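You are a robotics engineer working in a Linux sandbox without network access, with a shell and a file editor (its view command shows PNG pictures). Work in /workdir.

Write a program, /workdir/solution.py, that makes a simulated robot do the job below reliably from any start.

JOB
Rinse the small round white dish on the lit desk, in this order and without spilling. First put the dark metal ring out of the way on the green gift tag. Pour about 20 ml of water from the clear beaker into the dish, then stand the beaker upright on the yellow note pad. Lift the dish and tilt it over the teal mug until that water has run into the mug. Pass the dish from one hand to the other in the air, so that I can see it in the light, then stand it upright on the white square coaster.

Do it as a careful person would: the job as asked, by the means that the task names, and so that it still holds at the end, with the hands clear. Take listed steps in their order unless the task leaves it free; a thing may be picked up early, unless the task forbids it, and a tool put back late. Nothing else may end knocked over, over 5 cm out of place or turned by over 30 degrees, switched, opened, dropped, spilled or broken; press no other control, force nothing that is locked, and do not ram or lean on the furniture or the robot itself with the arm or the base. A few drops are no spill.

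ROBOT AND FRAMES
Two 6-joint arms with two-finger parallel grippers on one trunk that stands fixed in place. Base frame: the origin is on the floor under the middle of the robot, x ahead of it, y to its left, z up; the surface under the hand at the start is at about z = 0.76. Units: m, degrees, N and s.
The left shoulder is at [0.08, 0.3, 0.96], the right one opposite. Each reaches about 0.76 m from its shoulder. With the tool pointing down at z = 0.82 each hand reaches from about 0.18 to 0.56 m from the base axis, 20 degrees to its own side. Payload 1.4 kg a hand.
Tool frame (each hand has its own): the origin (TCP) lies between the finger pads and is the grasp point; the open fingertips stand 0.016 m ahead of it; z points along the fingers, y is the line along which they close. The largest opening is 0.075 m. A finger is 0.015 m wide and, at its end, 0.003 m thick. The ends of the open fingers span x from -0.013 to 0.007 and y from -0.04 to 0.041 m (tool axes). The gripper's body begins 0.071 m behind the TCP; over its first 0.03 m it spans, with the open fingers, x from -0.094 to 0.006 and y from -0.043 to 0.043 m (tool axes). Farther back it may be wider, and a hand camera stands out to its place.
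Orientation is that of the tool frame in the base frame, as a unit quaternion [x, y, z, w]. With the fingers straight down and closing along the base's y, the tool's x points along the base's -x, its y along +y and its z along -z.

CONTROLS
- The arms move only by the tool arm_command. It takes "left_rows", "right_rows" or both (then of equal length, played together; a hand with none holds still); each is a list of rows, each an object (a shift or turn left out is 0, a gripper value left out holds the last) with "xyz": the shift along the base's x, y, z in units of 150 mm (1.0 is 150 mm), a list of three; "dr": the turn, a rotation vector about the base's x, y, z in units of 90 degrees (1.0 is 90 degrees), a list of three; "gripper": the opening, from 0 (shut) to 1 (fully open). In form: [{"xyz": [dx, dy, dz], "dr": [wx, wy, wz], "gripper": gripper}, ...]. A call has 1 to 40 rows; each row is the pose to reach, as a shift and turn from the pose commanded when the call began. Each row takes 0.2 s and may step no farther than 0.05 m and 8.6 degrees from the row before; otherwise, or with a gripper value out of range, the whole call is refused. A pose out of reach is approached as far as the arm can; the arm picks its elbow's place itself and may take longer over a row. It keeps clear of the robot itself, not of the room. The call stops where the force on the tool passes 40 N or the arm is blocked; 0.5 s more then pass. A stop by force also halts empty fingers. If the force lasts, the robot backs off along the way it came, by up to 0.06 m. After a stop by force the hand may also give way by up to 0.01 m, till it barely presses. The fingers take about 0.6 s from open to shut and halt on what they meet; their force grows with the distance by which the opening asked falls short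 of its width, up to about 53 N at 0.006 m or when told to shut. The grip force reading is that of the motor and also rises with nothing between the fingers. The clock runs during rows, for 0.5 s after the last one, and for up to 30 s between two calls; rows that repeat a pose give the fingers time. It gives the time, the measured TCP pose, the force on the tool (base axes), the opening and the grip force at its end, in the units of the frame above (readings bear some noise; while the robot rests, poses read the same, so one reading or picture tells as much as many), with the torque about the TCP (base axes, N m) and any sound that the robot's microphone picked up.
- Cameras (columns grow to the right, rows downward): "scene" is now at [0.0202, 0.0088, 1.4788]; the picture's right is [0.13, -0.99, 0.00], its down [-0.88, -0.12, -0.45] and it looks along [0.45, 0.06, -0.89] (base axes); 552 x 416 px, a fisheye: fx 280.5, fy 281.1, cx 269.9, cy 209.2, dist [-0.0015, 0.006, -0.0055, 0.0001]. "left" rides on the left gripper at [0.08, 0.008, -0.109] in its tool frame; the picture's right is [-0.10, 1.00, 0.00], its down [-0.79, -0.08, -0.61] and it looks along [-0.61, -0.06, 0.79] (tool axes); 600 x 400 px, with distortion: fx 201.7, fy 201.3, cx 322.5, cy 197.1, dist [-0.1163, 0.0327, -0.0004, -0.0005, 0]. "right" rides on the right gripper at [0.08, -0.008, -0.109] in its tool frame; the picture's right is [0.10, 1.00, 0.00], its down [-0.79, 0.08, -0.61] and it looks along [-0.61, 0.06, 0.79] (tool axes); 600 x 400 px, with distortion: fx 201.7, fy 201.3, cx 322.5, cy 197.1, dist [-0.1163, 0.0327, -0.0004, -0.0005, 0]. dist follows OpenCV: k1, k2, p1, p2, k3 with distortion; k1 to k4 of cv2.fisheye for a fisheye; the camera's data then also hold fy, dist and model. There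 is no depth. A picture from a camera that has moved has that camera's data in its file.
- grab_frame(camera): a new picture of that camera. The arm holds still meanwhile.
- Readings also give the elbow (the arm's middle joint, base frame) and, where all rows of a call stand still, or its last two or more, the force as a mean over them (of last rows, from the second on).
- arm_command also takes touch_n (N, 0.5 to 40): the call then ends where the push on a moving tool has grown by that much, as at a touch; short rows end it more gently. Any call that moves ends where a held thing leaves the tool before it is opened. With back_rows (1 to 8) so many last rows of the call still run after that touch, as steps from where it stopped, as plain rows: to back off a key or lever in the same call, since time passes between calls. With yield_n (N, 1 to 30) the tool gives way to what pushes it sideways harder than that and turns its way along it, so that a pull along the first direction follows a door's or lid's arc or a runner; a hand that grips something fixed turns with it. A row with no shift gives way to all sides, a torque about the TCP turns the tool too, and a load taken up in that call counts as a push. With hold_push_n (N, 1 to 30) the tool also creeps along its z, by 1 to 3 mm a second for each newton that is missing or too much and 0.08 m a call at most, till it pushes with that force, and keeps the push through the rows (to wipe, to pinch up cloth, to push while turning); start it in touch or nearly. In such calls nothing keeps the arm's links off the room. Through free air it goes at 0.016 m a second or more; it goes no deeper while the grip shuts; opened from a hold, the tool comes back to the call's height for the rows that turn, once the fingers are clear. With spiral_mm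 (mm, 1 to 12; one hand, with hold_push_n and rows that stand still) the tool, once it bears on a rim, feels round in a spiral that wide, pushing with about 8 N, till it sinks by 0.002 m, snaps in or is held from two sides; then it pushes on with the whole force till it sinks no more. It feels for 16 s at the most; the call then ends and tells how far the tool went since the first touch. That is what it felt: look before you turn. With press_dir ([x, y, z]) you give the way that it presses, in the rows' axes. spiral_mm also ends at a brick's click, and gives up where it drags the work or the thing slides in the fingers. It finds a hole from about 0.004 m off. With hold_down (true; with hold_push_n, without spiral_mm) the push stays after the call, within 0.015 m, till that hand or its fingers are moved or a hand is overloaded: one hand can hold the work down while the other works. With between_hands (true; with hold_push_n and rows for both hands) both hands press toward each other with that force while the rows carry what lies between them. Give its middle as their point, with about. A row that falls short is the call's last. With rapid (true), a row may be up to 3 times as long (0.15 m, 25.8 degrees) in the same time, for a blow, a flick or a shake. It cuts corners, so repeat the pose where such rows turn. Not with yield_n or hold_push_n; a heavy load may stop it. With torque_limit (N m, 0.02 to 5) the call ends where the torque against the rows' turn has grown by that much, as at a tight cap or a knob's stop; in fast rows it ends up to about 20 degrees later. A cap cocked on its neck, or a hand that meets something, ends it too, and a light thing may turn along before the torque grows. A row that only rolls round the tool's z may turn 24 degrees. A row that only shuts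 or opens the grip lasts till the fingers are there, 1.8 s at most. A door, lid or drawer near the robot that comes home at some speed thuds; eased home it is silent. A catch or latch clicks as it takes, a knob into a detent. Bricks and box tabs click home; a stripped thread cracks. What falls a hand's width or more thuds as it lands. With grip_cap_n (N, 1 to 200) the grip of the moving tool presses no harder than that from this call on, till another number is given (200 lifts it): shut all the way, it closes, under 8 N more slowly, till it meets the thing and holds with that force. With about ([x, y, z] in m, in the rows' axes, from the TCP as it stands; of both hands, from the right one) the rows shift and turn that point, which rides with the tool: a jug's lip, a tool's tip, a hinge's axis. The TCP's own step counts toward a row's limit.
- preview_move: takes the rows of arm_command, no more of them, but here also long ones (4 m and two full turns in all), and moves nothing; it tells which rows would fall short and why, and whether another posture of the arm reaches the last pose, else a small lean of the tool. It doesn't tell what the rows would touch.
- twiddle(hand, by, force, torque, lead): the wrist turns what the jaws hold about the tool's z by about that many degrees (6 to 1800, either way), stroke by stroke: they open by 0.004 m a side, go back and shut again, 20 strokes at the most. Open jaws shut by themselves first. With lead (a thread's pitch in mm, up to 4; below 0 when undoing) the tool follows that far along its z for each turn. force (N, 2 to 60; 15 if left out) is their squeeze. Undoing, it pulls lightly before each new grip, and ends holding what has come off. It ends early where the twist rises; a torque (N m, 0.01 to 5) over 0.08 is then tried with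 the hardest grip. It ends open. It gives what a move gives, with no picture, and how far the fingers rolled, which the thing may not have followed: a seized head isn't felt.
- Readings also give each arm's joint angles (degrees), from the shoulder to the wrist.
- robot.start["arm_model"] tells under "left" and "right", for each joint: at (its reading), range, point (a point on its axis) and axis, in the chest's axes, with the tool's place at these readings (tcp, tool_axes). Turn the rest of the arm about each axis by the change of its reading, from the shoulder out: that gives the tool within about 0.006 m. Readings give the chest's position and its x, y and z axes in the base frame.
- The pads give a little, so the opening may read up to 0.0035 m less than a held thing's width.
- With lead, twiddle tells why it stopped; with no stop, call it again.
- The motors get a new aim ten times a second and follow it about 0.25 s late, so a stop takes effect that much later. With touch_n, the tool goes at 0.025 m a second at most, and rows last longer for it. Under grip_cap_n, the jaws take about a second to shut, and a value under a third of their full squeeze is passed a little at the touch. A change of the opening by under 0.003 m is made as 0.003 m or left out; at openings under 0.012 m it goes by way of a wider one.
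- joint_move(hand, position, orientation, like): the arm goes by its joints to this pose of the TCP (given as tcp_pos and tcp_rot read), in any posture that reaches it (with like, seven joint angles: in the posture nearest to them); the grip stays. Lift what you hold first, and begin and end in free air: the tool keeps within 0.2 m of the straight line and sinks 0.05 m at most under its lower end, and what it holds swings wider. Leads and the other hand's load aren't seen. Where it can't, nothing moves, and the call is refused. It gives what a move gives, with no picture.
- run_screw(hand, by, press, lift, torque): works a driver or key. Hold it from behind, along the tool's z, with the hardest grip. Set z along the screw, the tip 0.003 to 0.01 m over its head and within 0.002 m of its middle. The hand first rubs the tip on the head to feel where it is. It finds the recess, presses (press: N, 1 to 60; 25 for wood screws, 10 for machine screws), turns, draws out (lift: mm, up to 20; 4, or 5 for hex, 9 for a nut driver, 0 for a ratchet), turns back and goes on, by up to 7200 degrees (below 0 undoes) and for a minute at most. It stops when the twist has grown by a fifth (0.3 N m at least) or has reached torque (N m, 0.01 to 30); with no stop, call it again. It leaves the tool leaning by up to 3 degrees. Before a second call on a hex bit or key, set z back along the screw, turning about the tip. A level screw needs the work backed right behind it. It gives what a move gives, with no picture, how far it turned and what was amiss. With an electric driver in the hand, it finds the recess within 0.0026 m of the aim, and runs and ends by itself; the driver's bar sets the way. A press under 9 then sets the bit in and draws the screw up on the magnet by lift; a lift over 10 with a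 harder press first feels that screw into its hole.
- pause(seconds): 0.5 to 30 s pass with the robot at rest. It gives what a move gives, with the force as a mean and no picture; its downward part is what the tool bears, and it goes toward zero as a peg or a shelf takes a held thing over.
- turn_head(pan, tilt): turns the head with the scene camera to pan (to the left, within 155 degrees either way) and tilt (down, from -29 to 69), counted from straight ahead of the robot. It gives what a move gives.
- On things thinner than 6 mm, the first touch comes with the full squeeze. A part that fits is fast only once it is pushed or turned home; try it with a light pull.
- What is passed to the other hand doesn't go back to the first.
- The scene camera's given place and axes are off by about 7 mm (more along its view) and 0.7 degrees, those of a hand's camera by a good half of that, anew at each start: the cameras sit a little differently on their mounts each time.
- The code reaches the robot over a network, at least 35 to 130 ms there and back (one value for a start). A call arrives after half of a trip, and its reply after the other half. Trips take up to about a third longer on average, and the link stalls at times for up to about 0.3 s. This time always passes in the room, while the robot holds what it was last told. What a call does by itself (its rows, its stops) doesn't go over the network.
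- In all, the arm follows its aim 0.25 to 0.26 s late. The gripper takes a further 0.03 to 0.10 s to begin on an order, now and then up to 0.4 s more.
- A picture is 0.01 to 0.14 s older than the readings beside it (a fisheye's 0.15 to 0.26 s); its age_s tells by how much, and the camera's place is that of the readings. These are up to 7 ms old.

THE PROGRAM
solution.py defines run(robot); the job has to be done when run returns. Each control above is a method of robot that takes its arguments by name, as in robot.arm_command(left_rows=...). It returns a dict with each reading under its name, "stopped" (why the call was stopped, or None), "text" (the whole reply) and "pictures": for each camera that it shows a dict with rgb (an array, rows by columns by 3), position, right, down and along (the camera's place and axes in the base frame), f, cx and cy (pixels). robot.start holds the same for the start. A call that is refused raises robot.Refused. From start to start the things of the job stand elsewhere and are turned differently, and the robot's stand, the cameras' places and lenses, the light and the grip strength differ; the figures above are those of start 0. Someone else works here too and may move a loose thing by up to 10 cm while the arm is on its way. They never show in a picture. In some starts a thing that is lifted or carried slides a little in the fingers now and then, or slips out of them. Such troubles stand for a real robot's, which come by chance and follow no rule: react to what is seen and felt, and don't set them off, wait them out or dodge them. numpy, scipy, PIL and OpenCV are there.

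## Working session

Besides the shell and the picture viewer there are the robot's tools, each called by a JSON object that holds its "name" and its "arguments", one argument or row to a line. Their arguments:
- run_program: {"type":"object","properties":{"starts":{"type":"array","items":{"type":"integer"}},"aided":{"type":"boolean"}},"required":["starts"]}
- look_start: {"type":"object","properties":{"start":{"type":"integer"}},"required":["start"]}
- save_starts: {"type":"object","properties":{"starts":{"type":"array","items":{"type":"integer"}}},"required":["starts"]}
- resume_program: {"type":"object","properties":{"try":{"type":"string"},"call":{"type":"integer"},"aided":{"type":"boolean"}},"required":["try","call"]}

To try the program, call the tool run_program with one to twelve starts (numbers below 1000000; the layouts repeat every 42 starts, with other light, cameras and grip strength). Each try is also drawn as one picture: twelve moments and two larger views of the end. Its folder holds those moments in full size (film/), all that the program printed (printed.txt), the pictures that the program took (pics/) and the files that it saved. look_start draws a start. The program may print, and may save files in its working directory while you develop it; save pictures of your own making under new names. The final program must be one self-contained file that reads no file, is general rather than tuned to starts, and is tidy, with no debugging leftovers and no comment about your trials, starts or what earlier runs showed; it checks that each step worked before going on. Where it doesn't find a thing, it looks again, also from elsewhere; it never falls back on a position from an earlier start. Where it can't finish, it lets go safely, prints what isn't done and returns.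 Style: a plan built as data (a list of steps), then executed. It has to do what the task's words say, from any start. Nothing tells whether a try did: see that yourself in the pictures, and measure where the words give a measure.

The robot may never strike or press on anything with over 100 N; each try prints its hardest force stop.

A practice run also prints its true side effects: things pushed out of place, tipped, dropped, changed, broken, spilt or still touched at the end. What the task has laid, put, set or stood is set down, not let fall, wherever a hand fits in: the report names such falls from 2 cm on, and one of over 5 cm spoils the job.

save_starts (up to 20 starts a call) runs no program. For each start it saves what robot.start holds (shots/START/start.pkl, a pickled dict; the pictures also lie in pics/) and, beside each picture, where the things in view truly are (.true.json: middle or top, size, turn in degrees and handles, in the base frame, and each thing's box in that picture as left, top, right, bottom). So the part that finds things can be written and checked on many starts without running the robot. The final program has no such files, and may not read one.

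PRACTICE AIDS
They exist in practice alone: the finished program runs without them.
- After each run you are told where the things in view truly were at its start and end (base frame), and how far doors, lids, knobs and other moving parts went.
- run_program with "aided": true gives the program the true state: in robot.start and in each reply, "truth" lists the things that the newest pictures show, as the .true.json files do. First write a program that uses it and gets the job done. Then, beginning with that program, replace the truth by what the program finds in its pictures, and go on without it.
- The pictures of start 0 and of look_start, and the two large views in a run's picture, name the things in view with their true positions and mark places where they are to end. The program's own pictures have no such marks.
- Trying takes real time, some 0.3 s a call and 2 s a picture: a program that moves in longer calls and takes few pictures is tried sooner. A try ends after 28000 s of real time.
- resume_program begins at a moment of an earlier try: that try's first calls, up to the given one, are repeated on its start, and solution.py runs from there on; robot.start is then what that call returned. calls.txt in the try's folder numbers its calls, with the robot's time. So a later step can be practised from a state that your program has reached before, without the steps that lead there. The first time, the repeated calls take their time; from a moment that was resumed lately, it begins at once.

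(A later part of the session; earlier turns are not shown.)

```bash
cd /workdir && cat src/p7*.py src/p9*.py src/pa*.py
```

```text
# ----------------------------------------------------------------------------
# The robot and what it knows of the desk
# ----------------------------------------------------------------------------

HEAD_AIMS = ((0, 55), (12, 50), (-12, 60))


def parked(name):
    return pose(vec(0.29, 0.37 * MIRROR[name], 0.97), tool_axes(0, 55))


class Job:
    def __init__(self, robot):
        self.robot, self.readings = robot, robot.start
        self.belief, self.room = Belief(), Room()
        self.left, self.right = self.hands = [Hand(self, name) for name in HANDS]
        self.head = None
        self.attempt = 0
        self.beaker_fill, self.emptied, self.passed_to = None, False, None

    def call(self, control, **arguments):
        self.readings = getattr(self.robot, control)(**arguments)
        return self.readings

    def dump(self, tag):  # DEV
        __import__("devrun").dump(self, tag)  # DEV

    def picture(self, camera):
        return View(self.robot.grab_frame(camera=camera)["pictures"][camera])

    def other(self, hand):
        return self.right if hand is self.left else self.left

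    def holder(self, name):
        return next((hand for hand in self.hands if hand.load and hand.load[0] == name), None)

    def room_now(self):
        for name, T in self.room.things.items():
            T[:2, 3] = self.belief.mean[self.belief.part[name]]
        self.room.arms = {hand.name: hand.balls() for hand in self.hands}
        return self.room

    def place(self, name):
        return self.room_now().place(name)

    def put(self, name, T, spread):
        self.room.things[name] = T.copy()
        self.belief.put(name, T[:3, 3], spread)

    def aim_head(self, aim):
        """Turns the head, and sets its camera right by the furniture."""
        self.call("turn_head", pan=aim[0], tilt=aim[1])
        self.call("pause", seconds=0.5)
        self.head = pose(), np.zeros(3)
        view = self.overview()
        R, _ = view.room_turn(1.0)
        view.pose[:3, :3] = R @ view.pose[:3, :3]
        corner, fit = find_desk(view)
        note("desk", corner, "fit %.2f" % fit, rotvec_of(R))  # DEV
        if fit < 0.4:
            return None
        if self.room.corner is None:
            self.room.corner = corner * vec(1, 1, 0)
        self.head = pose(R=R), self.room.corner - corner
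        view.pose[:3, 3] += self.head[1]
        return view

    def overview(self):
        view = self.picture("scene")
        view.pose = pose(view.eye + self.head[1], self.head[0][:3, :3] @ view.pose[:3, :3])
        for hand in self.hands:
            view.hide_balls(*hand.balls(loaded=False))
            if hand.load:
                view.hide(carry(hand.held, solid_points(hand.load[0])))
        return view

    def survey(self, view=None):
        """Checks all loose things, from the head unless a view is given. Gives the names of those that moved."""
        view, room, moved = view or self.overview(), self.room_now(), []
        for name in THINGS:
            if self.holder(name):
                continue
            known = room.things.get(name)
            found, score, hidden = known, 0.0, False
            if known is not None:
                part = unhidden(view, room, name, known[:3, 3])
                found, score, _ = find_thing(part, name, known, grid(span(0.012, 0.002), span(0.012, 0.002), [0]))
                hidden = share_in_sight(part, name, known) < 0.6
            if score < SEEN_WELL:
                found, score = self.search(view, name)
                if hidden and (score < 0.9 - 0.1 * self.attempt or share_in_sight(unhidden(view, room, name, found[:3, 3]), name, found) < 0.95):
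                    continue
            note("survey", name, "score %.2f" % score, "hidden" * int(hidden), found[:3, 3], "" if known is None else ((found - known)[:2, 3] * 1000).round())  # DEV
            if score >= SEEN_WELL and (known is None or np.linalg.norm((found - known)[:2, 3]) > (0.02 if hidden else 0.01)):
                self.put(name, found, 0.0025)
                moved.append(name)
                note("MOVED" * (known is not None), name)  # DEV
                if name == "mug":
                    room.handle = find_handle(view, found)
        keep("scene", view, list(room.things.items()))  # DEV
        return moved

    def shows(self, name):
        """Whether the head sees a thing upright at its known place."""
        known = self.room_now().things[name]
        view = unhidden(self.overview(), self.room, name, known[:3, 3])
        return find_thing(view, name, known, grid(span(0.008, 0.002), span(0.008, 0.002), [0]))[1] >= SEEN_WELL

    def search(self, view, name):
        """Looks for a thing anywhere: in the dish, on the desk or on a flat thing."""
        room, nearby = self.room, grid(span(0.012, 0.002), span(0.012, 0.002), [0])
        if name == "ring" and "dish" in room.things:
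            found, score, _ = find_thing(view, name, pose(room.place("dish") + RING_SEAT * UP), nearby)
            if score > SEEN_WELL:
                return found, score
        view = unhidden(view, room, name)
        found, score, _ = find_on_desk(view, name, room.corner)
        for support in FLAT.keys() & room.things.keys() if name in ROUND else ():
            if np.linalg.norm((found - room.things[support])[:2, 3]) < FLAT[support][0] / 2:
                return find_thing(view, name, shifted(found, FLAT[support][2] * UP), nearby)[:2]
        return found, score


# ----------------------------------------------------------------------------
# The steps
# ----------------------------------------------------------------------------

PLANNERS = {"ring": plan_ring, "beaker": plan_beaker, "dish": plan_dish}
SUPPORTS = {"ring": "tag", "beaker": "pad", "dish": "coaster"}
FIRST_LOOKS = ((0, 72, 0), (20, 50, 55), (-15, 60, -55))  # swing, pitch and roll of the hand
GAUGE_LOOKS = ((0, 0.04, 0.05), (10, 0.02, 0.02), (0, 0.02, 0.075), (-8, 0.03, 0.06))  # tilt, set-back and rise of the beaker
WAITING_PLACES = {"left": vec(0.05, 0.52, 0.87), "right": vec(0.04, -0.09, 0.92)}  # for a load, from the desk's corner


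def park(hand):
    if np.linalg.norm(difference(hand.pose, parked(hand.name))[0]) > 0.03:
        hand.go(parked(hand.name))


def let_go(hand):
    """Opens the fingers and draws them back the way they came in."""
    name, hand.load, hand.near = hand.near, None, None
    hand.grip(max(OPENING[name], hand.gap))
    if name == "dish" and not hand.job.holder(name):
        hand.settle(shifted(hand.pose, 0.005 * UP), 0.002)
    way_out = approach_of(name, hand.pose)[1::-1]
    hand.follow(way_out if hand.joints(way_out[1])[1][0] > 1 else way_out[:1], CAREFUL, gap=max(OPENING_ON_WAY, hand.gap))


def lower(hand, goal):
    """Stands the load down and lets the arm relax, so that it doesn't jump as the fingers open."""
    hand.line(shifted(goal, -0.002 * UP), SLOW, learn=0)
    hand.line(shifted(goal, -0.002 * UP), SLOW, learn=0, bearing=False)


def stand_back(hand):
    """Takes a hand out of the head's view of the desk, with what it holds upright."""
    if hand.load and not hand.grips(hand.load[0]):
        hand.load = None
    if not hand.load:
        if hand.near:
            let_go(hand)
        return park(hand)
    grip = inverse(hand.load[1])

    def upright(place, heading):
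        return pose(place, about(UP, heading - heading_of(grip[:3, 2]))) @ grip

    place = hand.held[:3, 3]
    rise = max(DESK_Z + 0.05 - place[2], 0.01) * UP
    tilted = angle_between(hand.held[:3, 2], UP) > 25
    hand.line(upright(place + rise, heading_of(hand.pose[:3, 2])) if tilted else shifted(hand.pose, rise))
    room = hand.job.room_now()
    place = room.corner + WAITING_PLACES[hand.name]
    poses = np.array([upright(place, facing(hand, place) + swing) for swing in span(45, 15)])
    costs = strain(hand, room, poses, hand.gap, hand.load) + np.abs(span(45, 15)) / 45
    if np.isfinite(costs).any():
        hand.go(poses[costs.argmin()], CAREFUL, level=True, wanted=0.045)


def find_everything(job):
    """Looks from the head, turning it where need be, and then from the free hands."""
    def missing():
        return [name for name in THINGS if name not in job.room.things and not job.holder(name)]

    if job.room.corner is None:
        for hand in job.hands:
            hand.follow(leg_poses(hand.name, hand.pose, parked(hand.name), False), BRISK)
    for aim in np.roll(HEAD_AIMS, -(job.attempt // 2), axis=0).tolist():
        view = job.aim_head(aim)
        if view is not None:
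            job.survey(view)
            if not missing():
                return
    for hand in job.hands if job.room.corner is not None else ():
        if missing() and not hand.load:
            hand.go(viewpoint(hand, job.room_now(), job.room.corner + vec(0.12, 0.22, DESK_Z + 0.1), 0, 72, 0), gap=WIDEST)
            hand.look()
            job.survey(hand.view)
            park(hand)
    if missing():
        raise Setback("not found: " + ", ".join(missing()))


def calibrate(job, name):
    hand = job.hands[HANDS.index(name)]
    snapshots = []
    for swing, pitch, roll in FIRST_LOOKS:
        hand.go(viewpoint(hand, job.room_now(), job.place("dish"), swing * MIRROR[name], pitch, roll), gap=WIDEST)
        snapshots.append(hand.snapshot())
    park(hand)
    if "dish" in job.survey():
        raise Setback("the dish has been moved")
    if hand.calibrate([view for view, _ in snapshots]) < SEEN_WELL:
        raise Setback(f"the {name} camera doesn't show the fingers")
    for snapshot in snapshots:
        hand.look(snapshot)
        hand.spot("dish", 0.036)


def sight(hand, name, may_hide=False):
    """Looks for a thing with a hand, twice if need be, and makes sure that it is still about where the plan has it.

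    Where the load may hide it, it is enough that neither the hand nor the head sees it gone.
    """
    job = hand.job
    before = job.place(name)

    def seen(reach, may_have_moved):
        hand.look()
        if name == "ring" and np.linalg.norm((job.place("dish") - before)[:2]) < 0.02:
            hand.spot("dish", reach, may_have_moved)
        return hand.spot(name, reach, may_have_moved)

    there = seen(0.021, False)
    if not there:
        job.call("pause", seconds=0.8)
        there = seen(0.042, not may_hide or job.attempt < 2)
    if not there and may_hide:
        gone = job.attempt < 2 and plainly_gone(hand.view_of(name, before), name, job.room.things[name])
        note("hidden", name, "gone" * int(gone))  # DEV
        there = job.attempt > 2 or not gone and name not in job.survey()
    if not there or np.linalg.norm(job.place(name) - before) > 0.015:
        raise Setback(f"the {name} is not where it was")


def holding(job, name):
    """The hand that holds the thing, after picking it up if need be."""
    if job.holder(name):
        return job.holder(name)
    job.survey()
    hand, grip = PLANNERS[name](job)
    park(job.other(hand))

    def way_in():
        return approach_of(name, pose(job.place(name)) @ grip)

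    hand.go(way_in()[0], gap=max(OPENING[name], OPENING_ON_WAY))
    sight(hand, name)
    hand.near = name
    hand.line(way_in()[1])
    sight(hand, name)
    hand.settle(way_in()[1], 0.002, 1)
    if name == "dish":
        hand.line(astride(way_in()), SLOW, learn=0)
        sight(hand, name, may_hide=True)
        hand.settle(astride(way_in()), 0.0025, learn=0.3)
    hand.line(way_in()[2], SLOW, learn=0, gap=OPENING[name])
    hand.settle(way_in()[2], 0.0035, 1, learn=0)
    hand.close_on(name, pose(job.place(name)), grip)
    del job.room.things[name]
    hand.line(shifted(hand.pose, 0.04 * UP), SLOW)
    hand.look()
    return hand


def set_down(job, name):
    support = SUPPORTS[name]
    if job.room_now().stands_on(name, support):
        return
    hand = holding(job, name)
    job.survey()

    def above(rise):
        return shifted(thing, job.place(support) + rise * UP) @ inverse(hand.load[1])

    for _ in range(2):  # a closer look may put the chosen pose at the end of the arm's reach
        thing, = best_of([best_set_down(hand, job.room_now(), name, hand.load[1], support)], f"stand the {name} on the {support}")
        note("set down", name, thing[:3, 3], angle_between(thing[:3, 2], UP), hand.joints(above(0)))  # DEV
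        hand.go(above(0.04), CAREFUL, level=True)
        sight(hand, support)
        if hand.joints(above(0))[1][0] > 10:
            break
    hand.line(above(0.008), SLOW)
    sight(hand, support, may_hide=True)
    hand.settle(above(0.008))
    lower(hand, above(0))
    job.put(name, pose(hand.held[:3, 3] * vec(1, 1, 0) + (job.place(support)[2] + FLAT[support][2]) * UP), 0.003)
    let_go(hand)
    hand.look()
    seen = hand.spot(name)
    park(hand)
    job.survey()
    if not job.room_now().stands_on(name, support) or not (seen or job.shows(name)):
        raise Setback(f"the {name} doesn't stand on the {support}")


def pour(job, wanted):
    """Pours in short dips, and measures after each what is in the dish."""
    hand = holding(job, "beaker")
    hand.look()
    waterlines = [waterline(hand.view, hand.held)]
    job.survey()
    heading, side = best_of([best_pour(hand, job.room_now(), inverse(hand.load[1]))], "pour")
    note("pour plan", hand.name, heading - facing(hand, job.place("dish")), heading_of(inverse(hand.load[1])[:3, 2]) - side)  # DEV

    def tilted(tilts):
        return over_dish(job.place("dish"), heading, side, np.asarray(tilts, float)) @ inverse(hand.load[1])

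    def measure():
        """The ml poured so far, by the pool in the dish and by the level in the beaker."""
        for tilt, back, rise in GAUGE_LOOKS:
            hand.go(shifted(tilted(tilt), rise * UP - back * heading_vec(heading)), CAREFUL, level=True)
            sight(hand, "dish", may_hide=True)
            keep("gauge", hand.view, [], hand)  # DEV
            dish, score, _ = hand.find("dish", job.room.things["dish"], 0.003)
            in_dish = pool(hand.view, dish) if score >= SEEN_WELL else 0.0
            waterlines.append(waterline(hand.view, hand.held))
            level, margin = level_of(waterlines)
            note("LEVEL %.1f margin %.2f ml %.1f pool %.1f" % (level * 1000, margin, millilitres(level), in_dish))  # DEV
            if in_dish and job.beaker_fill:
                from_beaker = job.beaker_fill - millilitres(level)
                return (in_dish + from_beaker) / 2 if abs(in_dish - from_beaker) < 6 else in_dish
            if len(waterlines) > 2 and margin > 0.25 - 0.04 * job.attempt:
                job.beaker_fill = job.beaker_fill or millilitres(level)
                return job.beaker_fill - millilitres(level)
        raise Setback("the water's level doesn't show")

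    poured, trim = measure(), 0.0
    for _ in range(5):
        missing = wanted - poured
        if missing < 0.15 * wanted:
            return
        portion = missing if missing < 0.7 * wanted else 0.55 * wanted
        brim = brim_tilt(job.beaker_fill - poured)
        hand.follow(tilted(np.linspace(0, brim - 6, 10)), CAREFUL)
        sight(hand, "dish", may_hide=True)
        hand.settle(tilted(brim - 6), 0.002)
        dip = dip_tilts(job.beaker_fill - poured, portion) + trim
        note("PULSE brim %.1f tilt now %.1f" % (brim, angle_between(hand.held[:3, 2], UP)), (dip - brim).round(1))  # DEV
        hand.drive(tilted([brim, *dip, dip[-1] - 8, brim - 9, brim - 13]), learn=0)
        hand.follow(tilted(np.linspace(brim - 13, 10, 8)), CAREFUL)
        waterlines.clear()
        before, poured = poured, measure()
        trim += np.clip(2 * (1 - (poured - before) / portion), -1.2, 1.2)
        note("POURED %.1f trim %.1f" % (poured, trim))  # DEV
    raise Setback("too little water came out")


def empty_dish(job):
    hand = holding(job, "dish")
    job.survey()
    heading, side = best_of([best_emptying(hand, job.room_now(), inverse(hand.load[1]), heading_of(hand.pose[:3, 2]))],
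                            "tilt the dish over the mug")

    def tilted(tilts):
        return over_mug(job.place("mug"), heading, side, np.asarray(tilts, float)) @ inverse(hand.load[1])

    hand.go(shifted(tilted(0), 0.02 * UP), CAREFUL, level=True)
    sight(hand, "mug")
    hand.line(tilted(0), SLOW)
    sight(hand, "mug", may_hide=True)
    hand.settle(tilted(0), 0.003)
    hand.follow(tilted(np.linspace(0, EMPTYING_TILT, 19)), CAREFUL)
    job.call("pause", seconds=2.5)
    hand.follow(tilted(np.linspace(EMPTYING_TILT, 0, 15)), BRISK)
    hand.look()
    if pool(hand.view, hand.held) > 5 and not job.attempt:
        raise Setback("there is still water in the dish")
    job.emptied = True


def pass_dish(job):
    if job.passed_to:
        return
    giver = holding(job, "dish")
    taker = job.other(giver)
    job.survey()
    room = job.room_now().supposing()
    held_out, grip = best_of([best_passing(giver, room, inverse(giver.load[1]), last_grips(taker, room))], "pass the dish")
    way = held_out @ giver.load[1]
    giver.go(held_out, CAREFUL, level=True)
    giver.look()
    giver.settle(way @ inverse(giver.load[1]), 0.003)
    dish, sightings = giver.held, 0

    def way_in():
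        return dish @ approach_of("dish", grip)

    taker.go(way_in()[0], gap=OPENING_ON_WAY)
    taker.near = "dish"
    for stop in (0, 1):
        taker.settle(way_in()[stop], 0.004, 1)
        taker.look()
        found, score, _ = taker.find("dish", dish, 0.018, 0.012)
        if score >= GLIMPSED:
            dish, sightings = between(dish, found, min(score / 0.6, 1) ** 2), sightings + 1
    if not giver.grips("dish"):
        raise Setback(f"the dish has left the {giver.name} hand")
    if not sightings and job.attempt < 3:
        raise Setback(f"the {taker.name} camera doesn't show the dish")
    taker.settle(way_in()[1], 0.002, 1)
    taker.line(way_in()[2], SLOW, learn=0)
    taker.settle(way_in()[2], 0.003, 1, learn=0)
    taker.close_on("dish", dish, grip)
    giver.load, job.passed_to = None, taker
    let_go(giver)
    taker.look()
    park(giver)


def check_places(job):
    """Takes a last look with the hands clear, and puts right what doesn't stand where it should."""
    for hand in job.hands:
        stand_back(hand)
    job.survey()
    for name in SUPPORTS:
        set_down(job, name)


def give_up(job):
    """Stands whatever is held on a free place of the desk, and takes the hands away."""
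    for hand in sorted(job.hands, key=lambda hand: bool(hand.load)):
        stand_back(hand)
        if hand.load:
            goal = best_free_place(hand, job.room_now())
            hand.go(shifted(goal, 0.03 * UP), CAREFUL, level=True)
            hand.look()
            lower(hand, goal)
            job.put(hand.load[0], pose(hand.held[:3, 3]), 0.003)
            let_go(hand)
            park(hand)


# ----------------------------------------------------------------------------
# The plan
# ----------------------------------------------------------------------------

PLAN = [
    ("find the things on the desk", find_everything, ()),
    ("set the left hand right by its camera", calibrate, ("left",)),
    ("set the right hand right by its camera", calibrate, ("right",)),
    ("put the ring on the gift tag", set_down, ("ring",)),
    ("pour 20 ml into the dish", pour, (20,)),
    ("stand the beaker on the note pad", set_down, ("beaker",)),
    ("empty the dish into the mug", empty_dish, ()),
    ("pass the dish to the other hand", pass_dish, ()),
    ("stand the dish on the coaster", set_down, ("dish",)),
    ("check that everything stands in its place", check_places, ()),
]
ATTEMPTS = 6


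def carry_out(job, what, action, arguments):
    """Does a step. After a setback it draws the hands back, looks afresh and tries again."""
    for job.attempt in range(ATTEMPTS):
        job.room.whim = (job.attempt > 1) * np.random.default_rng(job.attempt).normal(0, np.tile((1.5, 1.5, 1.5, 15), 3))
        try:
            if job.attempt and action is not give_up:
                for hand in sorted(job.hands, key=lambda hand: bool(hand.load)):
                    stand_back(hand)
                find_everything(job)
            action(job, *arguments)
            return True
        except (Setback, job.robot.Refused) as setback:
            print(f"Setback in '{what}': {setback}.")
            note("SETBACK", what, setback)  # DEV
    return False


def run(robot):
    job = Job(robot)
    for index, step in enumerate(PLAN):
        if not carry_out(job, *step):
            if job.room.corner is not None:
                carry_out(job, "let go safely", give_up, ())
            print("Not done: " + "; ".join(what for what, _, _ in PLAN[index:]) + ".")
            return
    print("The job is done.")
```

```bash
cd /workdir && cat src/p8*.py; cat devrun.py
```

```text
# ----------------------------------------------------------------------------
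# Choosing grips. A grip is the tool's pose in the frame of the thing, for a hand heading along x.
# ----------------------------------------------------------------------------

OPENING = {"ring": 0.045, "beaker": WIDEST, "dish": 0.02}
OPENING_ON_WAY = 0.036
LEANS = {  # by how much and toward which side (0: toward the hand) a thing may lean as it is set down
    "ring": [(0, 0), (7, 180), *itertools.product((7, 14, 21), (-50, 0, 50))],
    "beaker": [(0, 0)],
    "dish": [(0, 0), (8, 0), (16, 0)],
}
FINGERTIP = vec(0.006, 0, 0.016)
DISH_SLOPE = 48.4
EMPTYING_TILT = 88


def strain(hand, room, poses, gap, load=None, **near):
    """How tight each row of poses is for the arm's reach and for the room round it (inf: it won't do)."""
    poses = np.reshape(poses, (len(poses), -1, 4, 4))
    cost = np.full(len(poses), np.inf)
    rough = np.flatnonzero(joints_for(hand.name, poses)[1].reshape(len(poses), -1).min(1) > -10)
    for rows in np.array_split(rough, len(rough) * poses.shape[1] // 1500 + 1):
        if len(rows):
            slack = hand.joints(poses[rows])[1].reshape(len(rows), -1).min(1)
            free = room.clearance(hand.name, joints_for(hand.name, poses[rows])[0], gap, load, **near).reshape(len(rows), -1).min(1)
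            cost[rows] = np.where((slack > 0.5) & (free > 0.001), 6 * np.exp(-np.abs(slack) / 4) + 10 * np.exp(-np.abs(free) / 0.007), np.inf)
    return cost + 1.5 * np.sin(poses[:, -1, :3].reshape(len(poses), -1) @ room.whim) ** 2


def least(costs, what):
    if not np.isfinite(costs).any():
        raise Setback(f"there is no room to {what}")
    return int(np.argmin(costs))


def facing(hand, place):
    return heading_of(place - shoulder(hand.name))


def ring_grip(pitch):
    R = tool_axes(0, pitch)
    return pose(vec(-0.002, 0, 0.008) - R @ FINGERTIP, R)


def beaker_grip(pitch, height):
    return pose(vec(0.002, 0, height), tool_axes(0, pitch))


def dish_grip(slant, flip):
    """A pinch on the wall. `flip` is the side of the camera, and `slant` lowers the hand toward that side."""
    _, top, height = ROUND["dish"]
    R = tool_axes(0, DISH_SLOPE, 90 * flip) @ about(EY, -slant)
    on_wall = vec(0.0012 - top, 0, height) + 0.007 * tool_axes(0, DISH_SLOPE)[:, 2]
    return pose(on_wall - R @ vec(0.00014 * slant - 0.008, 0, 0.006), R)


def viewpoint(hand, room, target, swing, pitch, roll):
    """A free pose from which the hand's camera has the target in sight."""
    tries = grid(swing + span(20, 10), pitch + span(10, 10), (0.05, 0.09, 0.13), (0.11, 0.14, 0.17, 0.2))
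    headings = facing(hand, target) + tries[:, 0]
    poses = pose(target - tries[:, 2:3] * heading_vec(headings) + tries[:, 3:] * UP, tool_axes(headings, tries[:, 1], roll))
    costs = 3 * strain(hand, room, poses, WIDEST) + np.abs(tries - (swing, pitch, 0.05, 0.11)) @ (0.02, 0.02, 4, 6)
    return poses[least(costs, "look")]


def approach_of(name, grasp):
    """The poses on the way in: where the first and the last look are taken, and the grasp."""
    if name == "ring":
        backs = (0.075 * UP - 0.02 * grasp[..., :3, 2], 0.025 * UP)
    elif name == "beaker":
        level = unit(grasp[..., :3, 2] * vec(1, 1, 0))
        backs = (0.02 * UP - 0.085 * level, 0.005 * UP - 0.055 * level)
    else:
        backs = (0.05 * UP - 0.04 * grasp[..., :3, 2], -0.03 * grasp[..., :3, 2])
    return np.stack([shifted(grasp, back) for back in backs] + [grasp], -3)


def astride(way_in):
    """The pose on the way in at which the fingertips have just passed the dish's rim."""
    return between(way_in[1], way_in[2], 0.7)


def best_pick(hand, room, name, grip):
    """The cost and the heading of the best way to take a thing with this grip."""
    place = room.place(name)
    swings = span(75, 5)
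    headings = facing(hand, place) + swings - heading_of(grip[:3, 2])
    poses = approach_of(name, pose(place, about(UP, headings)) @ grip)
    costs = strain(hand, room, poses, OPENING[name], target=(name, "dish") if name == "ring" else (name,), low=True) + (swings / 50) ** 2
    return costs.min(), headings[costs.argmin()]


def spots_on(room, support, name):
    """Places on a flat support for the thing, and what each costs. At the outermost it juts out a little."""
    spare = np.maximum(spare_room(name, support) - 0.003, 0.001)
    offsets = grid(*[np.r_[np.linspace(-s, s, 9 if s > 0.02 else 3), -s - 0.006, s + 0.006] for s in spare], [0])
    costs = (np.linalg.norm(offsets, axis=1) / 0.016) ** 2 + 4 * (np.abs(offsets[:, :2]) > spare + 0.001).sum(1)
    return carry(room.things[support], offsets + FLAT[support][2] * UP), costs


def best_set_down(hand, room, name, in_tool, support):
    """The cost and the thing's pose (from the support's middle) of the best way to stand it there.

    Where the reach is short, the thing may come down on the edge of its foot.
    """
    places, off_middle = spots_on(room, support, name)
    grip, leans = inverse(in_tool), np.array(LEANS[name], float)
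    spots, swings, ways = grid(np.arange(len(places)), span(48, 6), np.arange(len(leans))).T
    edges = -ROUND[name][0] * heading_vec(leans[:, 1])
    leaning = pose(edges, turn(leans[:, :1] * heading_vec(leans[:, 1] - 90))) @ pose(-edges) @ pose(R=about(UP, -heading_of(grip[:3, 2])))
    things = pose(places[spots], about(UP, facing(hand, places.mean(0)) + swings)) @ leaning[ways]
    costs, best = off_middle[spots] + (swings / 50) ** 2 + (leans[ways, 0] / 7) ** 2, (np.inf, 0)
    for rows in np.array_split(np.argsort(costs), len(costs) // 200 + 1):
        if costs[rows[0]] < best[0]:
            poses = np.stack([shifted(things[rows] @ grip, rise * UP) for rise in (0, 0.035)], 1)
            totals = costs[rows] + strain(hand, room, poses, OPENING[name], (name, in_tool), target=(support,), low=True)
            best = min(best, (totals.min(), rows[totals.argmin()]))
    return best[0], shifted(things[best[1]], -room.place(support))


def best_free_place(hand, room):
    """The tool's pose for standing the hand's load on the bare desk, near where it is now."""
    name, in_tool = hand.load
    grip = inverse(in_tool)
    tries = grid(np.arange(0.05, 0.2, 0.03), np.arange(0.05, 0.42, 0.03), span(40, 20))
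    places = room.corner + np.c_[tries[:, :2], np.full(len(tries), DESK_Z)]
    poses = pose(places, about(UP, facing(hand, hand.pose[:3, 3]) + tries[:, 2] - heading_of(grip[:3, 2]))) @ grip
    costs = strain(hand, room, poses, OPENING[name], hand.load, low=True) + 5 * np.linalg.norm(places - hand.held[:3, 3], axis=1)
    for flat in FLAT.keys() & room.things.keys():
        costs += 5 * (np.linalg.norm(places - room.place(flat), axis=1) < 0.09)
    return poses[least(costs, f"put the {name} down")]


def first(option):
    return option[0]


def best_of(options, what):
    """Of rows that begin with a cost, the rest of the cheapest."""
    return options[least([first(option) for option in options], what)][1:]


def plan_ring(job):
    room, options = job.room_now().supposing(), []
    for hand, pitch in itertools.product(job.hands, (39, 42, 46, 52)):
        grip = ring_grip(pitch)
        pick, heading = best_pick(hand, room, "ring", grip)
        put, _ = best_set_down(hand, room.supposing(ring=None), "ring", inverse(grip), "tag")
        options.append((pick + 1.5 * put + ((pitch - 48) / 12) ** 2, hand, pose(R=about(UP, heading)) @ grip))
        note("plan ring", hand.name, pitch, "%.2f %.2f" % (pick, put), heading)  # DEV
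    return best_of(options, "take the ring to the tag")


def plan_beaker(job):
    """The left hand is liked better, as it doesn't see the glass against the white printer."""
    room, options = job.room_now().supposing(), []
    lifted = room.supposing(beaker=None)
    for hand, pitch, height in itertools.product(job.hands, (28, 33, 38), (0.055, 0.065)):
        grip = beaker_grip(pitch, height)
        pick, heading = best_pick(hand, room, "beaker", grip)
        if np.isfinite(pick):
            put, _ = best_set_down(hand, lifted, "beaker", inverse(grip), "pad")
            pour = best_pour(hand, lifted, grip)[0]
            cost = pick + put + pour + ((pitch - 28) / 12) ** 2 + 30 * (height - 0.055) + 0.5 * (hand is job.right)
            options.append((cost, hand, pose(R=about(UP, heading)) @ grip))
            note("plan beaker", hand.name, pitch, height, "%.2f %.2f %.2f" % (pick, put, pour), heading)  # DEV
    return best_of(options, "take the beaker to the dish and the pad")


def plan_dish(job):
    """The hand that lifts the dish has to reach the mug, and the other one the coaster."""
    room, options = job.room_now().supposing(), []
    lifted = room.supposing(dish=None)
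    for hand, slant, flip in itertools.product(job.hands, (0, 20, 40), (1, -1)):
        cost, heading = best_pick(hand, room, "dish", dish_grip(slant, flip))
        grip = pose(R=about(UP, heading)) @ dish_grip(slant, flip)
        if job.passed_to:
            cost += best_set_down(hand, lifted, "dish", inverse(grip), "coaster")[0] if job.passed_to is hand else np.inf
        elif not job.emptied:
            cost += best_emptying(hand, lifted, grip, heading_of(grip[:3, 2]))[0]
        options.append((cost + (slant / 30) ** 2, hand, grip))
        note("plan dish", hand.name, slant, flip, "%.2f" % options[-1][0], heading)  # DEV
    if not job.passed_to:
        grips = {hand: last_grips(job.other(hand), lifted) for hand in job.hands}
        best = (np.inf,)
        for cost, hand, grip in sorted(options, key=first):
            if cost + grips[hand][0][0] < best[0]:
                best = min(best, (cost + best_passing(hand, lifted, grip, grips[hand])[0], hand, grip), key=first)
        options = [best]
    note("plan dish total %.2f" % min(o[0] for o in options))  # DEV
    return best_of(options, "take the dish")


def last_grips(hand, room):
    """The best grips with which a hand may take the dish over, each with the cost of reaching the coaster."""
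    options = [(best_set_down(hand, room, "dish", inverse(dish_grip(slant, flip)), "coaster")[0] + (slant / 35) ** 2, dish_grip(slant, flip))
               for slant in (-10, 0, 15, 30, 45) for flip in (1, -1)]
    return sorted(options, key=first)[:4]


def tipped(name, lips, headings, tilts, sides):
    """Poses of a vessel that is tilted toward `headings`, with the rim's point at angle `sides` placed at `lips`."""
    _, top, height = ROUND[name]
    return pose(lips, about(UP, headings) @ about(EY, tilts)) @ pose(-vec(top, 0, height), about(UP, -sides))


def over_dish(dish, heading, side, tilts):
    """Poses of the beaker with its lip over the dish, as low as its wall and its foot allow."""
    height = ROUND["beaker"][2]
    _, dish_top, dish_height = ROUND["dish"]
    slope = np.radians(np.clip(tilts, 1, 89))
    over_rim = dish_height + 0.011 + np.minimum(dish_top / np.tan(slope), height * np.cos(slope))
    over_desk = 0.013 + height * np.cos(slope)
    lips = dish + np.multiply.outer(np.maximum(over_rim, over_desk), UP)
    return tipped("beaker", lips, heading, tilts, side)


def over_mug(mug, heading, side, tilts):
    """Poses of the dish with its lip over the mug, as low as its wall allows."""
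    wall = ROUND["dish"][2] / np.sin(np.radians(DISH_SLOPE))
    rise = ROUND["mug"][2] + 0.012 + wall * np.sin(np.radians(np.maximum(DISH_SLOPE - np.asarray(tilts), 0)))
    return tipped("dish", mug + np.multiply.outer(rise, UP) + 0.008 * heading_vec(heading), heading, tilts, side)


def best_pour(hand, room, grip):
    """The cost, heading and side of the best way to pour from the beaker. No finger lies under the lip."""
    dish, hand_sign = room.place("dish"), MIRROR[hand.name]
    tries = grid(span(60, 10), (20, 35, 50, 60))
    headings = facing(hand, dish) + hand_sign * (tries[:, 0] - 30 - tries[:, 1])
    sides = heading_of(grip[:3, 2]) - hand_sign * tries[:, 1]
    poses = np.array([over_dish(dish, h, s, vec(0, 30, 50, 65, 80)) for h, s in zip(headings, sides)]) @ grip
    costs = strain(hand, room, poses, 0.07, ("beaker", inverse(grip)), target=("dish",), low=True)
    costs += (tries[:, 0] / 40) ** 2 + ((tries[:, 1] - 50) / 20) ** 2
    return costs.min(), headings[costs.argmin()], sides[costs.argmin()]


def best_emptying(hand, room, grip, tool_heading):
    """The cost, heading and side of the best way to tip the dish over the mug, away from the fingers."""
    tries = grid(span(90, 15), span(80, 20))
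    sides = heading_of(-grip[:3, 3]) + tries[:, 1]
    headings = tool_heading + tries[:, 0] + sides - heading_of(grip[:3, 2])
    poses = np.array([over_mug(room.place("mug"), h, s, vec(0, 30, 55, 75, EMPTYING_TILT)) for h, s in zip(headings, sides)]) @ grip
    costs = strain(hand, room, poses, 0.004, ("dish", inverse(grip)), target=("mug",))
    costs += (tries[:, 0] / 90) ** 2 + (tries[:, 1] / 120) ** 2
    return costs.min(), headings[costs.argmin()], sides[costs.argmin()]


def best_passing(giver, room, held, grips):
    """The cost, the giver's pose and the taker's grip of the best way to pass the dish."""
    taker, room, swings, options = giver.job.other(giver), room.supposing(), span(70, 10), []

    def from_own_side(hand, grip):
        return pose(R=about(UP, swings - 90 * MIRROR[hand.name] - heading_of(-grip[:3, 3]))) @ grip

    gives = from_own_side(giver, held)
    for depth, rise, tilt in grid((0.07,), (0.11, 0.15), span(20, 20)):
        dish = pose(vec(room.corner[0] + depth, 0, DESK_Z + rise), about(EY, tilt))
        give = strain(giver, room, dish @ gives, 0.004, ("dish", inverse(held))) + (swings / 90) ** 2 + (tilt / 20) ** 2
        for later, grip in grips:
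            takes = from_own_side(taker, grip)
            take = strain(taker, room, dish @ approach_of("dish", takes), OPENING_ON_WAY) + later
            costs = give[:, None] + take + ((swings[:, None] - swings) / 35) ** 2
            options += [(costs[i, k], dish @ gives[i], held @ inverse(gives[i]) @ takes[k]) for i, k in np.argwhere(np.isfinite(costs))]
    best = (np.inf, None, None)
    for cost, held_out, grip in sorted(options, key=first)[:150]:
        if cost < best[0]:
            middles, radii = arm_balls(giver.name, joints_for(giver.name, held_out)[0], hand_balls(giver.name, OPENING["dish"]))
            room.arms = {giver.name: (middles[0], radii)}
            way = held_out @ inverse(held) @ approach_of("dish", grip)
            best = min(best, (cost + strain(taker, room, way[None], OPENING_ON_WAY)[0], held_out, grip), key=first)
    note("plan passing", giver.name, "%.2f" % best[0])  # DEV
    return best
import pickle, traceback, time, numpy as np
import core, devlog
from devlog import note
class Proxy:
    def __init__(s,r,calls=0): s._r=r; s.start=r.start; s.Refused=r.Refused; s.calls=calls
    def __getattr__(s,n):
        f=getattr(s._r,n)
        def g(**k):
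            s.calls+=1; r=f(**k)
            if r.get('stopped') or r.get('sound') or 'out of reach' in r.get('text',''): note('!!','call',s.calls,n,r.get('stopped'),r.get('sound'),r.get('text','')[:1200].replace('\n',' / '))
            return r
        return g
def dump(job,tag):
    r=job.robot; job.robot=None; rd=job.readings; job.readings={k:v for k,v in rd.items() if k!='pictures'}
    vs=[getattr(h,'view',None) for h in job.hands]
    for h in job.hands: h.view=None
    job.calls=r.calls; pickle.dump(job,open('state_%s.pkl'%tag,'wb')); job.robot=r
    for h,v in zip(job.hands,vs): h.view=v
    note('== state',tag,'after call',r.calls,'real %.0fs'%(time.time()-devlog.D.t0))
def play(robot,state=None,first=0,last=99):
    if state is None: job=core.Job(Proxy(robot))
    else: job=pickle.load(open(state,'rb')); job.robot=Proxy(robot,job.calls)
    for i,st in list(enumerate(core.PLAN))[first:last+1]:
        note('=====',i,st[0])
        try: ok=core.carry_out(job,*st)
        except Exception: note(traceback.format_exc()); print('crash in',st[0]); return
        if not ok: print('gave up',st[0]); return
        dump(job,str(i))
```

```bash
cd /workdir && cat src/p5*.py; sed -n 1,60p src/p3*.py
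```

```text
# ----------------------------------------------------------------------------
# Finding things in pictures
# ----------------------------------------------------------------------------

TINTS = {  # ranges of log(green / red) and log(blue / green)
    "tag": ((0.2, 1.2), (-1.2, -0.33)), "mug": ((0.15, 1.5), (-0.3, 0.3)), "pad": ((-0.24, 0.1), (-2.0, -0.36)),
    "coaster": ((-0.24, 0.1), (-0.38, 0.1)), "dish": ((-0.26, 0.1), (-0.36, 0.1)), "beaker": ((-0.3, 0.1), (-0.3, 0.15)),
}
WORK_AREA = (vec(0.0, 0.0), vec(0.45, 0.44))  # on the desk, from its front right corner
DESK_EDGES = (  # corners, a point on the brighter side and the step in shade, from the same corner
    (((-0.0075, 0.6), (-0.0075, -0.001)), (0.2, 0.3), 0.2),
    (((-0.0075, -0.001), (0.19, -0.001)), (0.2, 0.3), 0.4),
    (((0.0485, 0.67), (0.0485, 0.4465), (0.2565, 0.4465)), (0.15, 0.55), 0.45),
    (((0.2565, 0.44), (0.2565, 0.394), (0.48, 0.394)), (0.35, 0.5), 0.5),
)
GLIMPSED, SEEN_WELL, SEEN_SURELY = 0.3, 0.42, 0.7


def face_points(name, eye):
    """Points of a thing that show its colour from `eye` (in the thing's frame), however it is turned."""
    if name in FLAT:
        width, _, thickness = FLAT[name]
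        return np.vstack([circle(r * width, thickness, FULL_TURN[::4]) for r in (0.25, 0.42)])
    if name == "dish":
        return circle(0.033, 0.021, FULL_TURN[::2])
    foot, _, height = ROUND[name]
    facing = np.arctan2(eye[1], eye[0]) + np.linspace(-0.9, 0.9, 6)
    return np.vstack([circle(foot, s * height, facing) for s in (0.15, 0.35, 0.55, 0.75)])


def tint_share(view, name, points):
    """For rows of points, the share of the visible ones that has the thing's colour."""
    uv = view.pixels(points)
    seen = view.visible(uv)
    ratios = np.diff(view.sample(view.log, uv), axis=-1)
    low, high = np.array(TINTS[name]).T
    fits = ((ratios > low) & (ratios < high)).all(-1)
    return (fits * seen).sum(-1) / np.maximum(seen.sum(-1), 0.12 * seen.shape[-1])


def find_thing(view, name, T, shifts, turns=(0,), doubt=(0.01, 0.01, 0, 0, 0, 0)):
    """Looks for a thing at these shifts and turns from pose T. Gives its pose, a score and the covariance."""
    tint = np.ones(len(shifts))
    if name in TINTS:
        faces = carry(T, face_points(name, carry(inverse(T), view.eye)))
        tint = np.minimum(tint_share(view, name, faces + shifts[:, None]) / 0.8, 1)
    likely = np.argsort(0.01 * np.linalg.norm(shifts, axis=1) - tint)[:3000] if name in TINTS else np.arange(len(shifts))
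    likely = likely[tint[likely] > 0.3]
    if not len(likely):
        return T, 0.0, None
    tries = []
    for angle in turns:
        turned = turned_about(T, T[:3, 3], angle * UP)
        scores = search_outline(view, outlines_of(name, carry(inverse(turned), view.eye)), turned, shifts[likely]) * tint[likely]
        tries.append((scores.max(), shifted(turned, shifts[likely[scores.argmax()]]), tint[likely[scores.argmax()]]))
    _, best, best_tint = max(tries, key=lambda t: t[0])
    found, fit, covariance = fit_outline([view], lambda eye: outlines_of(name, eye), best, doubt, (3, 2, 1.5, 1.5))
    return found, fit * best_tint, covariance


def find_on_desk(view, name, corner, z=DESK_Z):
    """Searches the whole work area."""
    near, far = WORK_AREA
    shifts = grid(*[span(half, 0.004) for half in (far - near) / 2], [0])
    T = pose([*(corner[:2] + (near + far) / 2), z])
    if name not in FLAT:
        return find_thing(view, name, T, shifts)
    turns = np.arange(0, 180 if name == "tag" else 90, 7.5)
    return find_thing(view, name, T, shifts, turns, (0.01, 0.01, 0, 0, 0, 8))


def find_handle(view, mug):
    """The heading of the mug's handle; where none shows, it is behind the mug."""
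    view = view.copy()
    view.hide(carry(mug, solid_points("mug")), 1)
    bow = np.array([(0.056, 0, 0.082), (0.066, 0, 0.076), (0.071, 0, 0.066), (0.072, 0, 0.055), (0.069, 0, 0.044), (0.06, 0, 0.033)])
    headings = np.arange(0, 360, 4)
    uv = view.pixels(mug[:3, 3] + np.einsum("kij,nj->kni", about(UP, headings), bow))
    teal, seen = view.sample(view.shade("green"), uv), view.visible(uv)
    scores = (np.clip((teal + 0.05) / 0.2, -1, 1) * seen).sum(1)
    scores = sum(np.roll(scores, k) for k in (-1, 0, 1)) / 3
    return float(headings[scores.argmax()]) if scores.max() > 0.5 else heading_of(mug[:3, 3] - view.eye)


def find_desk(view):
    """The shift of the furniture (to the desk's front right corner, on the floor), and a score."""
    outlines = [Outline.polyline(np.c_[corners, np.full(len(corners), DESK_Z)], vec(*inner, DESK_Z), "white", contrast, 0.01)
                for corners, inner, contrast in DESK_EDGES]
    guess = pose(vec(0.4, -0.25, 0))
    shifts = grid(span(0.2, 0.006), span(0.25, 0.006), [0])
    guess = shifted(guess, shifts[search_outline(view, outlines, guess, shifts, 2.5).argmax()])
    shifts = grid(span(0.024, 0.003), span(0.018, 0.003), span(0.03, 0.006))
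    guess = shifted(guess, shifts[search_outline(view, outlines, guess, shifts, 1.5).argmax()])
    found, fit, _ = fit_outline([view], lambda eye: outlines, guess, (0.01, 0.01, 0.01, 0, 0, 0), (3, 2, 1.5))
    return found[:3, 3], fit


def unhidden(view, room, name, place=None):
    """The view with all that is covered which may stand between the camera and this thing."""
    view = view.copy()
    for other, T in room.things.items():
        away = T[:3, 3] - view.eye
        if other == name or other not in ROUND or away @ view.pose[:3, 2] < 0.03 or (name, other) == ("dish", "ring"):
            continue
        if (name, other) == ("ring", "dish"):
            foot, top, height = ROUND["dish"]
            near = np.arctan2(-away[1], -away[0]) + np.linspace(-0.55, 0.55, 5)
            if -away[2] < 1.2 * np.hypot(*away[:2]):
                view.hide(carry(pose(T[:3, 3]), np.vstack([circle(top, height, near), circle(top, 0, near)])), 1)
        elif place is None or name in FLAT or np.hypot(*away[:2]) < np.hypot(*(place - view.eye)[:2]):
            view.hide(carry(T, solid_points(other)), 1)
            if other == "mug" and room.handle is not None:
                view.hide(T[:3, 3] + grid((0.04, 0.077), (-0.007, 0.007), (0.022, 0.088)) @ about(UP, room.handle).T, 1)
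    return view


def share_in_sight(view, name, T):
    return view.visible(view.pixels(carry(T, solid_points(name)))).mean()


def plainly_gone(view, name, T):
    """Whether a good part of the thing's place is in sight, and not in the thing's colour."""
    faces = carry(T, face_points(name, carry(inverse(T), view.eye)))
    return view.visible(view.pixels(faces)).mean() > 0.3 and tint_share(view, name, faces) < 0.5


def find_in_hand(view, name, in_tool):
    """Finds a held thing, which may have slid or swung between the pads. The view is posed in tool axes.

    Gives its pose in the tool and a score. The known pose stays unless another fits clearly better.
    """
    def outlines(eye):
        return [o.carried(in_tool) for o in outlines_of(name, carry(inverse(in_tool), eye))]

    shifts, swings = grid(span(0.014, 0.002), [0], span(0.014, 0.002)), span(24, 3)
    scores = np.array([search_outline(view, outlines(view.eye), pose(R=about(EY, s)), shifts, 1.5) for s in swings])
    scores -= 0.004 * np.abs(swings)[:, None] + 6 * np.linalg.norm(shifts, axis=1)
    i, k = np.unravel_index(scores.argmax(), scores.shape)
    best = in_tool, fit_outline([view], outlines, pose(), np.zeros(6), (2,))[1]
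    for start in (pose(), pose(shifts[k], about(EY, swings[i]))):
        moved, score, _ = fit_outline([view], outlines, start, (0.003, 0.001, 0.003, 1, 3, 1), (4, 3, 2, 1.5, 1.5))
        if score > max(best[1] + 0.08, SEEN_SURELY if name == "ring" else 0.6):
            best = moved @ in_tool, score
    return best


# ----------------------------------------------------------------------------
# Water
# ----------------------------------------------------------------------------

LEVELS = np.arange(0.02, 0.08, 0.00025)
POOL_LEVELS = np.arange(0.009, 0.0245, 0.0002)
DISH_FLOOR = 0.006
ROW_TIME = 0.2
STEADY_FLOW = 18.0  # ml a second: a weaker stream clings to the beaker's wall, a stronger one splashes
LIP_FLOW = 0.75  # ml a second for each squared degree of tilt past the brim


def bore(z):
    """The beaker's inner radius at height z."""
    foot, top, height = ROUND["beaker"]
    return foot - GLASS + (top - foot) * z / height


def waterline(view, beaker):
    """For each of LEVELS: how clearly a level line shows there on the near wall of the beaker."""
    eye, up = carry(inverse(beaker), view.eye), beaker[2, :3]
    line = circle(1, 0, np.arctan2(eye[1], eye[0]) + np.linspace(-0.9, 0.9, 48))
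    line[:, 2] = -(line @ up) / up[2]
    levels = LEVELS[:, None, None]
    wall = view.sample(view.log, view.pixels(carry(beaker, bore(levels) * line + levels * UP)))
    steps = np.gradient(wall.reshape(len(LEVELS), 8, 6, 3).mean(2), axis=0)
    strength = gaussian_filter1d(np.linalg.norm(steps, axis=-1), 2.5, axis=0)
    return np.log(1 + strength / 0.008).mean(1)


def level_of(waterlines):
    """The level that the pictures agree on, and how far it stands out from any other."""
    score = np.mean(waterlines, 0)
    away = np.abs(LEVELS - LEVELS[score.argmax()])
    weights = np.maximum(score - 0.5 * (score.max() + np.median(score)), 0) * (away < 0.002)
    return float(weights @ LEVELS / weights.sum()), float(score.max() - score[away > 0.003].max())


def millilitres(level):
    return 1e6 * np.pi * bore((level + GLASS_FLOOR) / 2) ** 2 * (level - GLASS_FLOOR)


def pool_radius(z):
    return 0.029 + (z - 0.017) / 1.08


def pool(view, dish):
    """The ml in the level dish, from the line where the darker water meets its wall; 0 where none shows."""
    height = ROUND["dish"][2]
    eye = carry(inverse(dish), view.eye)
    shores, rises = circle(1, 0, FULL_TURN) * pool_radius(POOL_LEVELS)[:, None, None], POOL_LEVELS[:, None, None]
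    shores += rises * UP
    sights = shores + (eye - shores) * (height - rises) / (eye[2] - rises)
    uv = view.pixels(carry(dish, shores))
    seen = (np.linalg.norm(sights[..., :2], axis=-1) < pool_radius(height) - 0.002) & view.visible(uv)
    bright = view.sample(view.log, uv).mean(-1)
    steps, seen = np.clip(bright[6:] - bright[:-6], -0.12, 0.12), seen[6:] & seen[:-6]
    clarity = gaussian_filter1d((steps * seen).sum(1) / np.maximum(seen.sum(1), 14), 1)
    z = np.linspace(DISH_FLOOR, POOL_LEVELS[3 + clarity.argmax()], 50)
    note("pool z %.1f clarity %.3f" % (z[-1] * 1000, clarity.max()))  # DEV
    return float(1e6 * np.pi * np.mean(pool_radius(z) ** 2) * (z[-1] - z[0])) if clarity.max() > 0.07 else 0.0


def dip_tilts(water, portion):
    """Tilts, one a row, that pour a portion from the beaker at an even flow."""
    rows = max(round(portion / (ROW_TIME * STEADY_FLOW)), 2)
    head = np.sqrt(portion / (rows * ROW_TIME * LIP_FLOW))
    return vec(*[brim_tilt(water - portion * (row + 0.5) / rows) + head for row in range(rows)])


def brim_tilt(water):
    """The tilt at which so many ml reach the beaker's lip."""
    height = ROUND["beaker"][2]
    z, dz = np.linspace(GLASS_FLOOR, height, 400, retstep=True)
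    tilts = np.arange(85, 10, -0.5)
    shore = np.clip((bore(height) - np.outer(1 / np.tan(np.radians(tilts)), height - z)) / bore(z), -1, 1)
    wet = bore(z) ** 2 * (np.arccos(shore) - shore * np.sqrt(1 - shore ** 2))
    return float(np.interp(water, 1e6 * dz * wet.sum(1), tilts))


# ----------------------------------------------------------------------------
# The things of the job. A thing's frame lies in the middle of its foot, z up.
# ----------------------------------------------------------------------------

DESK_Z = 0.76
ROUND = {  # foot radius, top radius, height
    "dish": (0.0175, 0.0415, 0.027),
    "ring": (0.0172, 0.0172, 0.018),
    "beaker": (0.0332, 0.0361, 0.110),
    "mug": (0.0385, 0.0392, 0.095),
}
FLAT = {  # width, length, thickness
    "tag": (0.055, 0.100, 0.001),
    "pad": (0.076, 0.076, 0.012),
    "coaster": (0.095, 0.095, 0.004),
}
LOOKS = {  # the shade that shows the thing, and its usual step at the thing's edge
    "dish": ("white", 0.45), "ring": ("dark", 0.5), "beaker": ("pale", 0.15), "mug": ("green", 0.35),
    "tag": ("green", 0.4), "pad": ("yellow", 0.25), "coaster": ("white", 0.45),
}
RING_SEAT = 0.004
GLASS, GLASS_FLOOR = 0.003, 0.0035  # thickness of the beaker's wall and floor
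FULL_TURN = np.linspace(0, 2 * np.pi, 48, endpoint=False)


def flat_corners(name):
    width, length, thickness = FLAT[name]
    return np.array([[x * width / 2, y * length / 2, thickness] for x, y in ((1, 1), (-1, 1), (-1, -1), (1, -1))])


def spare_room(name, support):
    """How far a thing may stand from the middle of a flat support, across it and along it."""
    return vec(*FLAT[support][:2]) / 2 - np.mean(ROUND[name][:2])


def solid_points(name):
    """Points whose hull is the thing."""
    if name in FLAT:
        return np.vstack([flat_corners(name), flat_corners(name) * vec(1, 1, 0)])
    foot, top, height = ROUND[name]
    return np.vstack([circle(foot, 0, FULL_TURN[::3]), circle(top, height, FULL_TURN[::3])])


def outlines_of(name, eye):
    """The edges of a thing that show from `eye` (in the thing's frame)."""
    look, near_by = LOOKS[name], np.linalg.norm(eye) < 0.35
    if name in FLAT:
        corners = flat_corners(name)
        edge = Outline.polyline(corners[[0, 1, 2, 3, 0]], corners.mean(0), *look, step=0.006)
        if near_by and name != "tag":
            side_shows = ((eye - edge.points) * np.cross(edge.tangents, UP)).sum(1) > 0
            edge.points[side_shows, 2] = 0
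        return [edge]
    foot, top, height = ROUND[name]
    if name == "dish":
        return [Outline.arc(top, height, FULL_TURN, UP * height, *look)]
    facing = np.arctan2(eye[1], eye[0])
    radius_at_eye = foot + (top - foot) * eye[2] / height
```

```bash
cd /workdir && grep -h "^held" runs/02[0-9]_*/log.txt | head -5; grep -l "has left" runs/*/log.txt; grep -h "SETBACK" runs/02[2-9]_*/log.txt | sort | uniq -c | sort -rn | head -30; cat devlog.py; ls runs | wc -l
```

```text
held left ring score 1.00 moved [-1.4 -0.   1.3] [ 0.1  1.5 -0.1] gap 0.0331
held left ring score 1.00 moved [0. 0. 0.] [0. 0. 0.] gap 0.0331
held left ring score 0.48 moved [0. 0. 0.] [0. 0. 0.] gap 0.0331
held left beaker score 0.70 moved [ 0.3 -0.6  1.7] [ 0.1 -0.6 -0.2] gap 0.0686
held left beaker score 0.70 moved [0. 0. 0.] [0. 0. 0.] gap 0.0686
      3 SETBACK pour 20 ml into the dish the left arm was stopped: it fell short
      2 SETBACK pass the dish to the other hand the right camera doesn't show the dish
      1 SETBACK stand the dish on the coaster the right arm was stopped: stopped in row 20 (right hand): the arm was blocked; the commanded pose is now the measured one
      1 SETBACK stand the dish on the coaster the coaster is not where it was
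      1 SETBACK stand the beaker on the note pad the pad is not where it was
      1 SETBACK pour 20 ml into the dish the beaker is not where it was
import numpy as np, cv2, pickle, os, time
np.set_printoptions(precision=4,suppress=True,linewidth=220)
class D: f=None; n=0; quiet=False; job=None; t0=time.time()
def note(*a):
    if D.quiet: return
    if D.f is None: D.f=open('log.txt','w')
    print(*a,file=D.f,flush=True)
def show_off(A,B):
    import core
    s,r=core.difference(B,A); return (s*1000).round(1),r.round(1)
def keep(tag,view,items,hand=None,extra=None):
    if D.quiet: return
    import core
    D.n+=1; name='k%03d_%s'%(D.n,tag); im=view.rgb[:,:,::-1].copy(); s=2
    e=cv2.morphologyEx(view.clear,cv2.MORPH_GRADIENT,np.ones((2,2),np.uint8))>0; im[e]=(255,120,0)
    b=cv2.resize(im,None,fx=s,fy=s,interpolation=cv2.INTER_CUBIC)
    for it in items:
        n,T=it[:2]; col=it[2] if len(it)>2 else (255,0,255)
        for o in (core.outlines_of(n,core.carry(core.inverse(T),view.eye)) if isinstance(n,str) else n):
            for u in o.drawn(view,T)[0]: cv2.circle(b,tuple(int(c) for c in np.clip((u+.5)*s*8,-1e5,1e5)),9,col,-1,cv2.LINE_AA,3)
    if hand is not None: b=b[::-1,::-1]
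    cv2.imwrite(name+'.jpg',b,[cv2.IMWRITE_JPEG_QUALITY,90])
    v=view.copy(); v._shades={}; v.log=None
    pickle.dump(dict(view=v.__dict__,items=[i[:2] for i in items if isinstance(i[0],str)],extra=extra,hand=None if hand is None else dict(name=hand.name,pose=hand.pose,mount=hand.mount,gap=hand.gap,load=hand.load,things=dict(hand.job.room.things))),open(name+'.pkl','wb'))
    note('  >',name)
66
```

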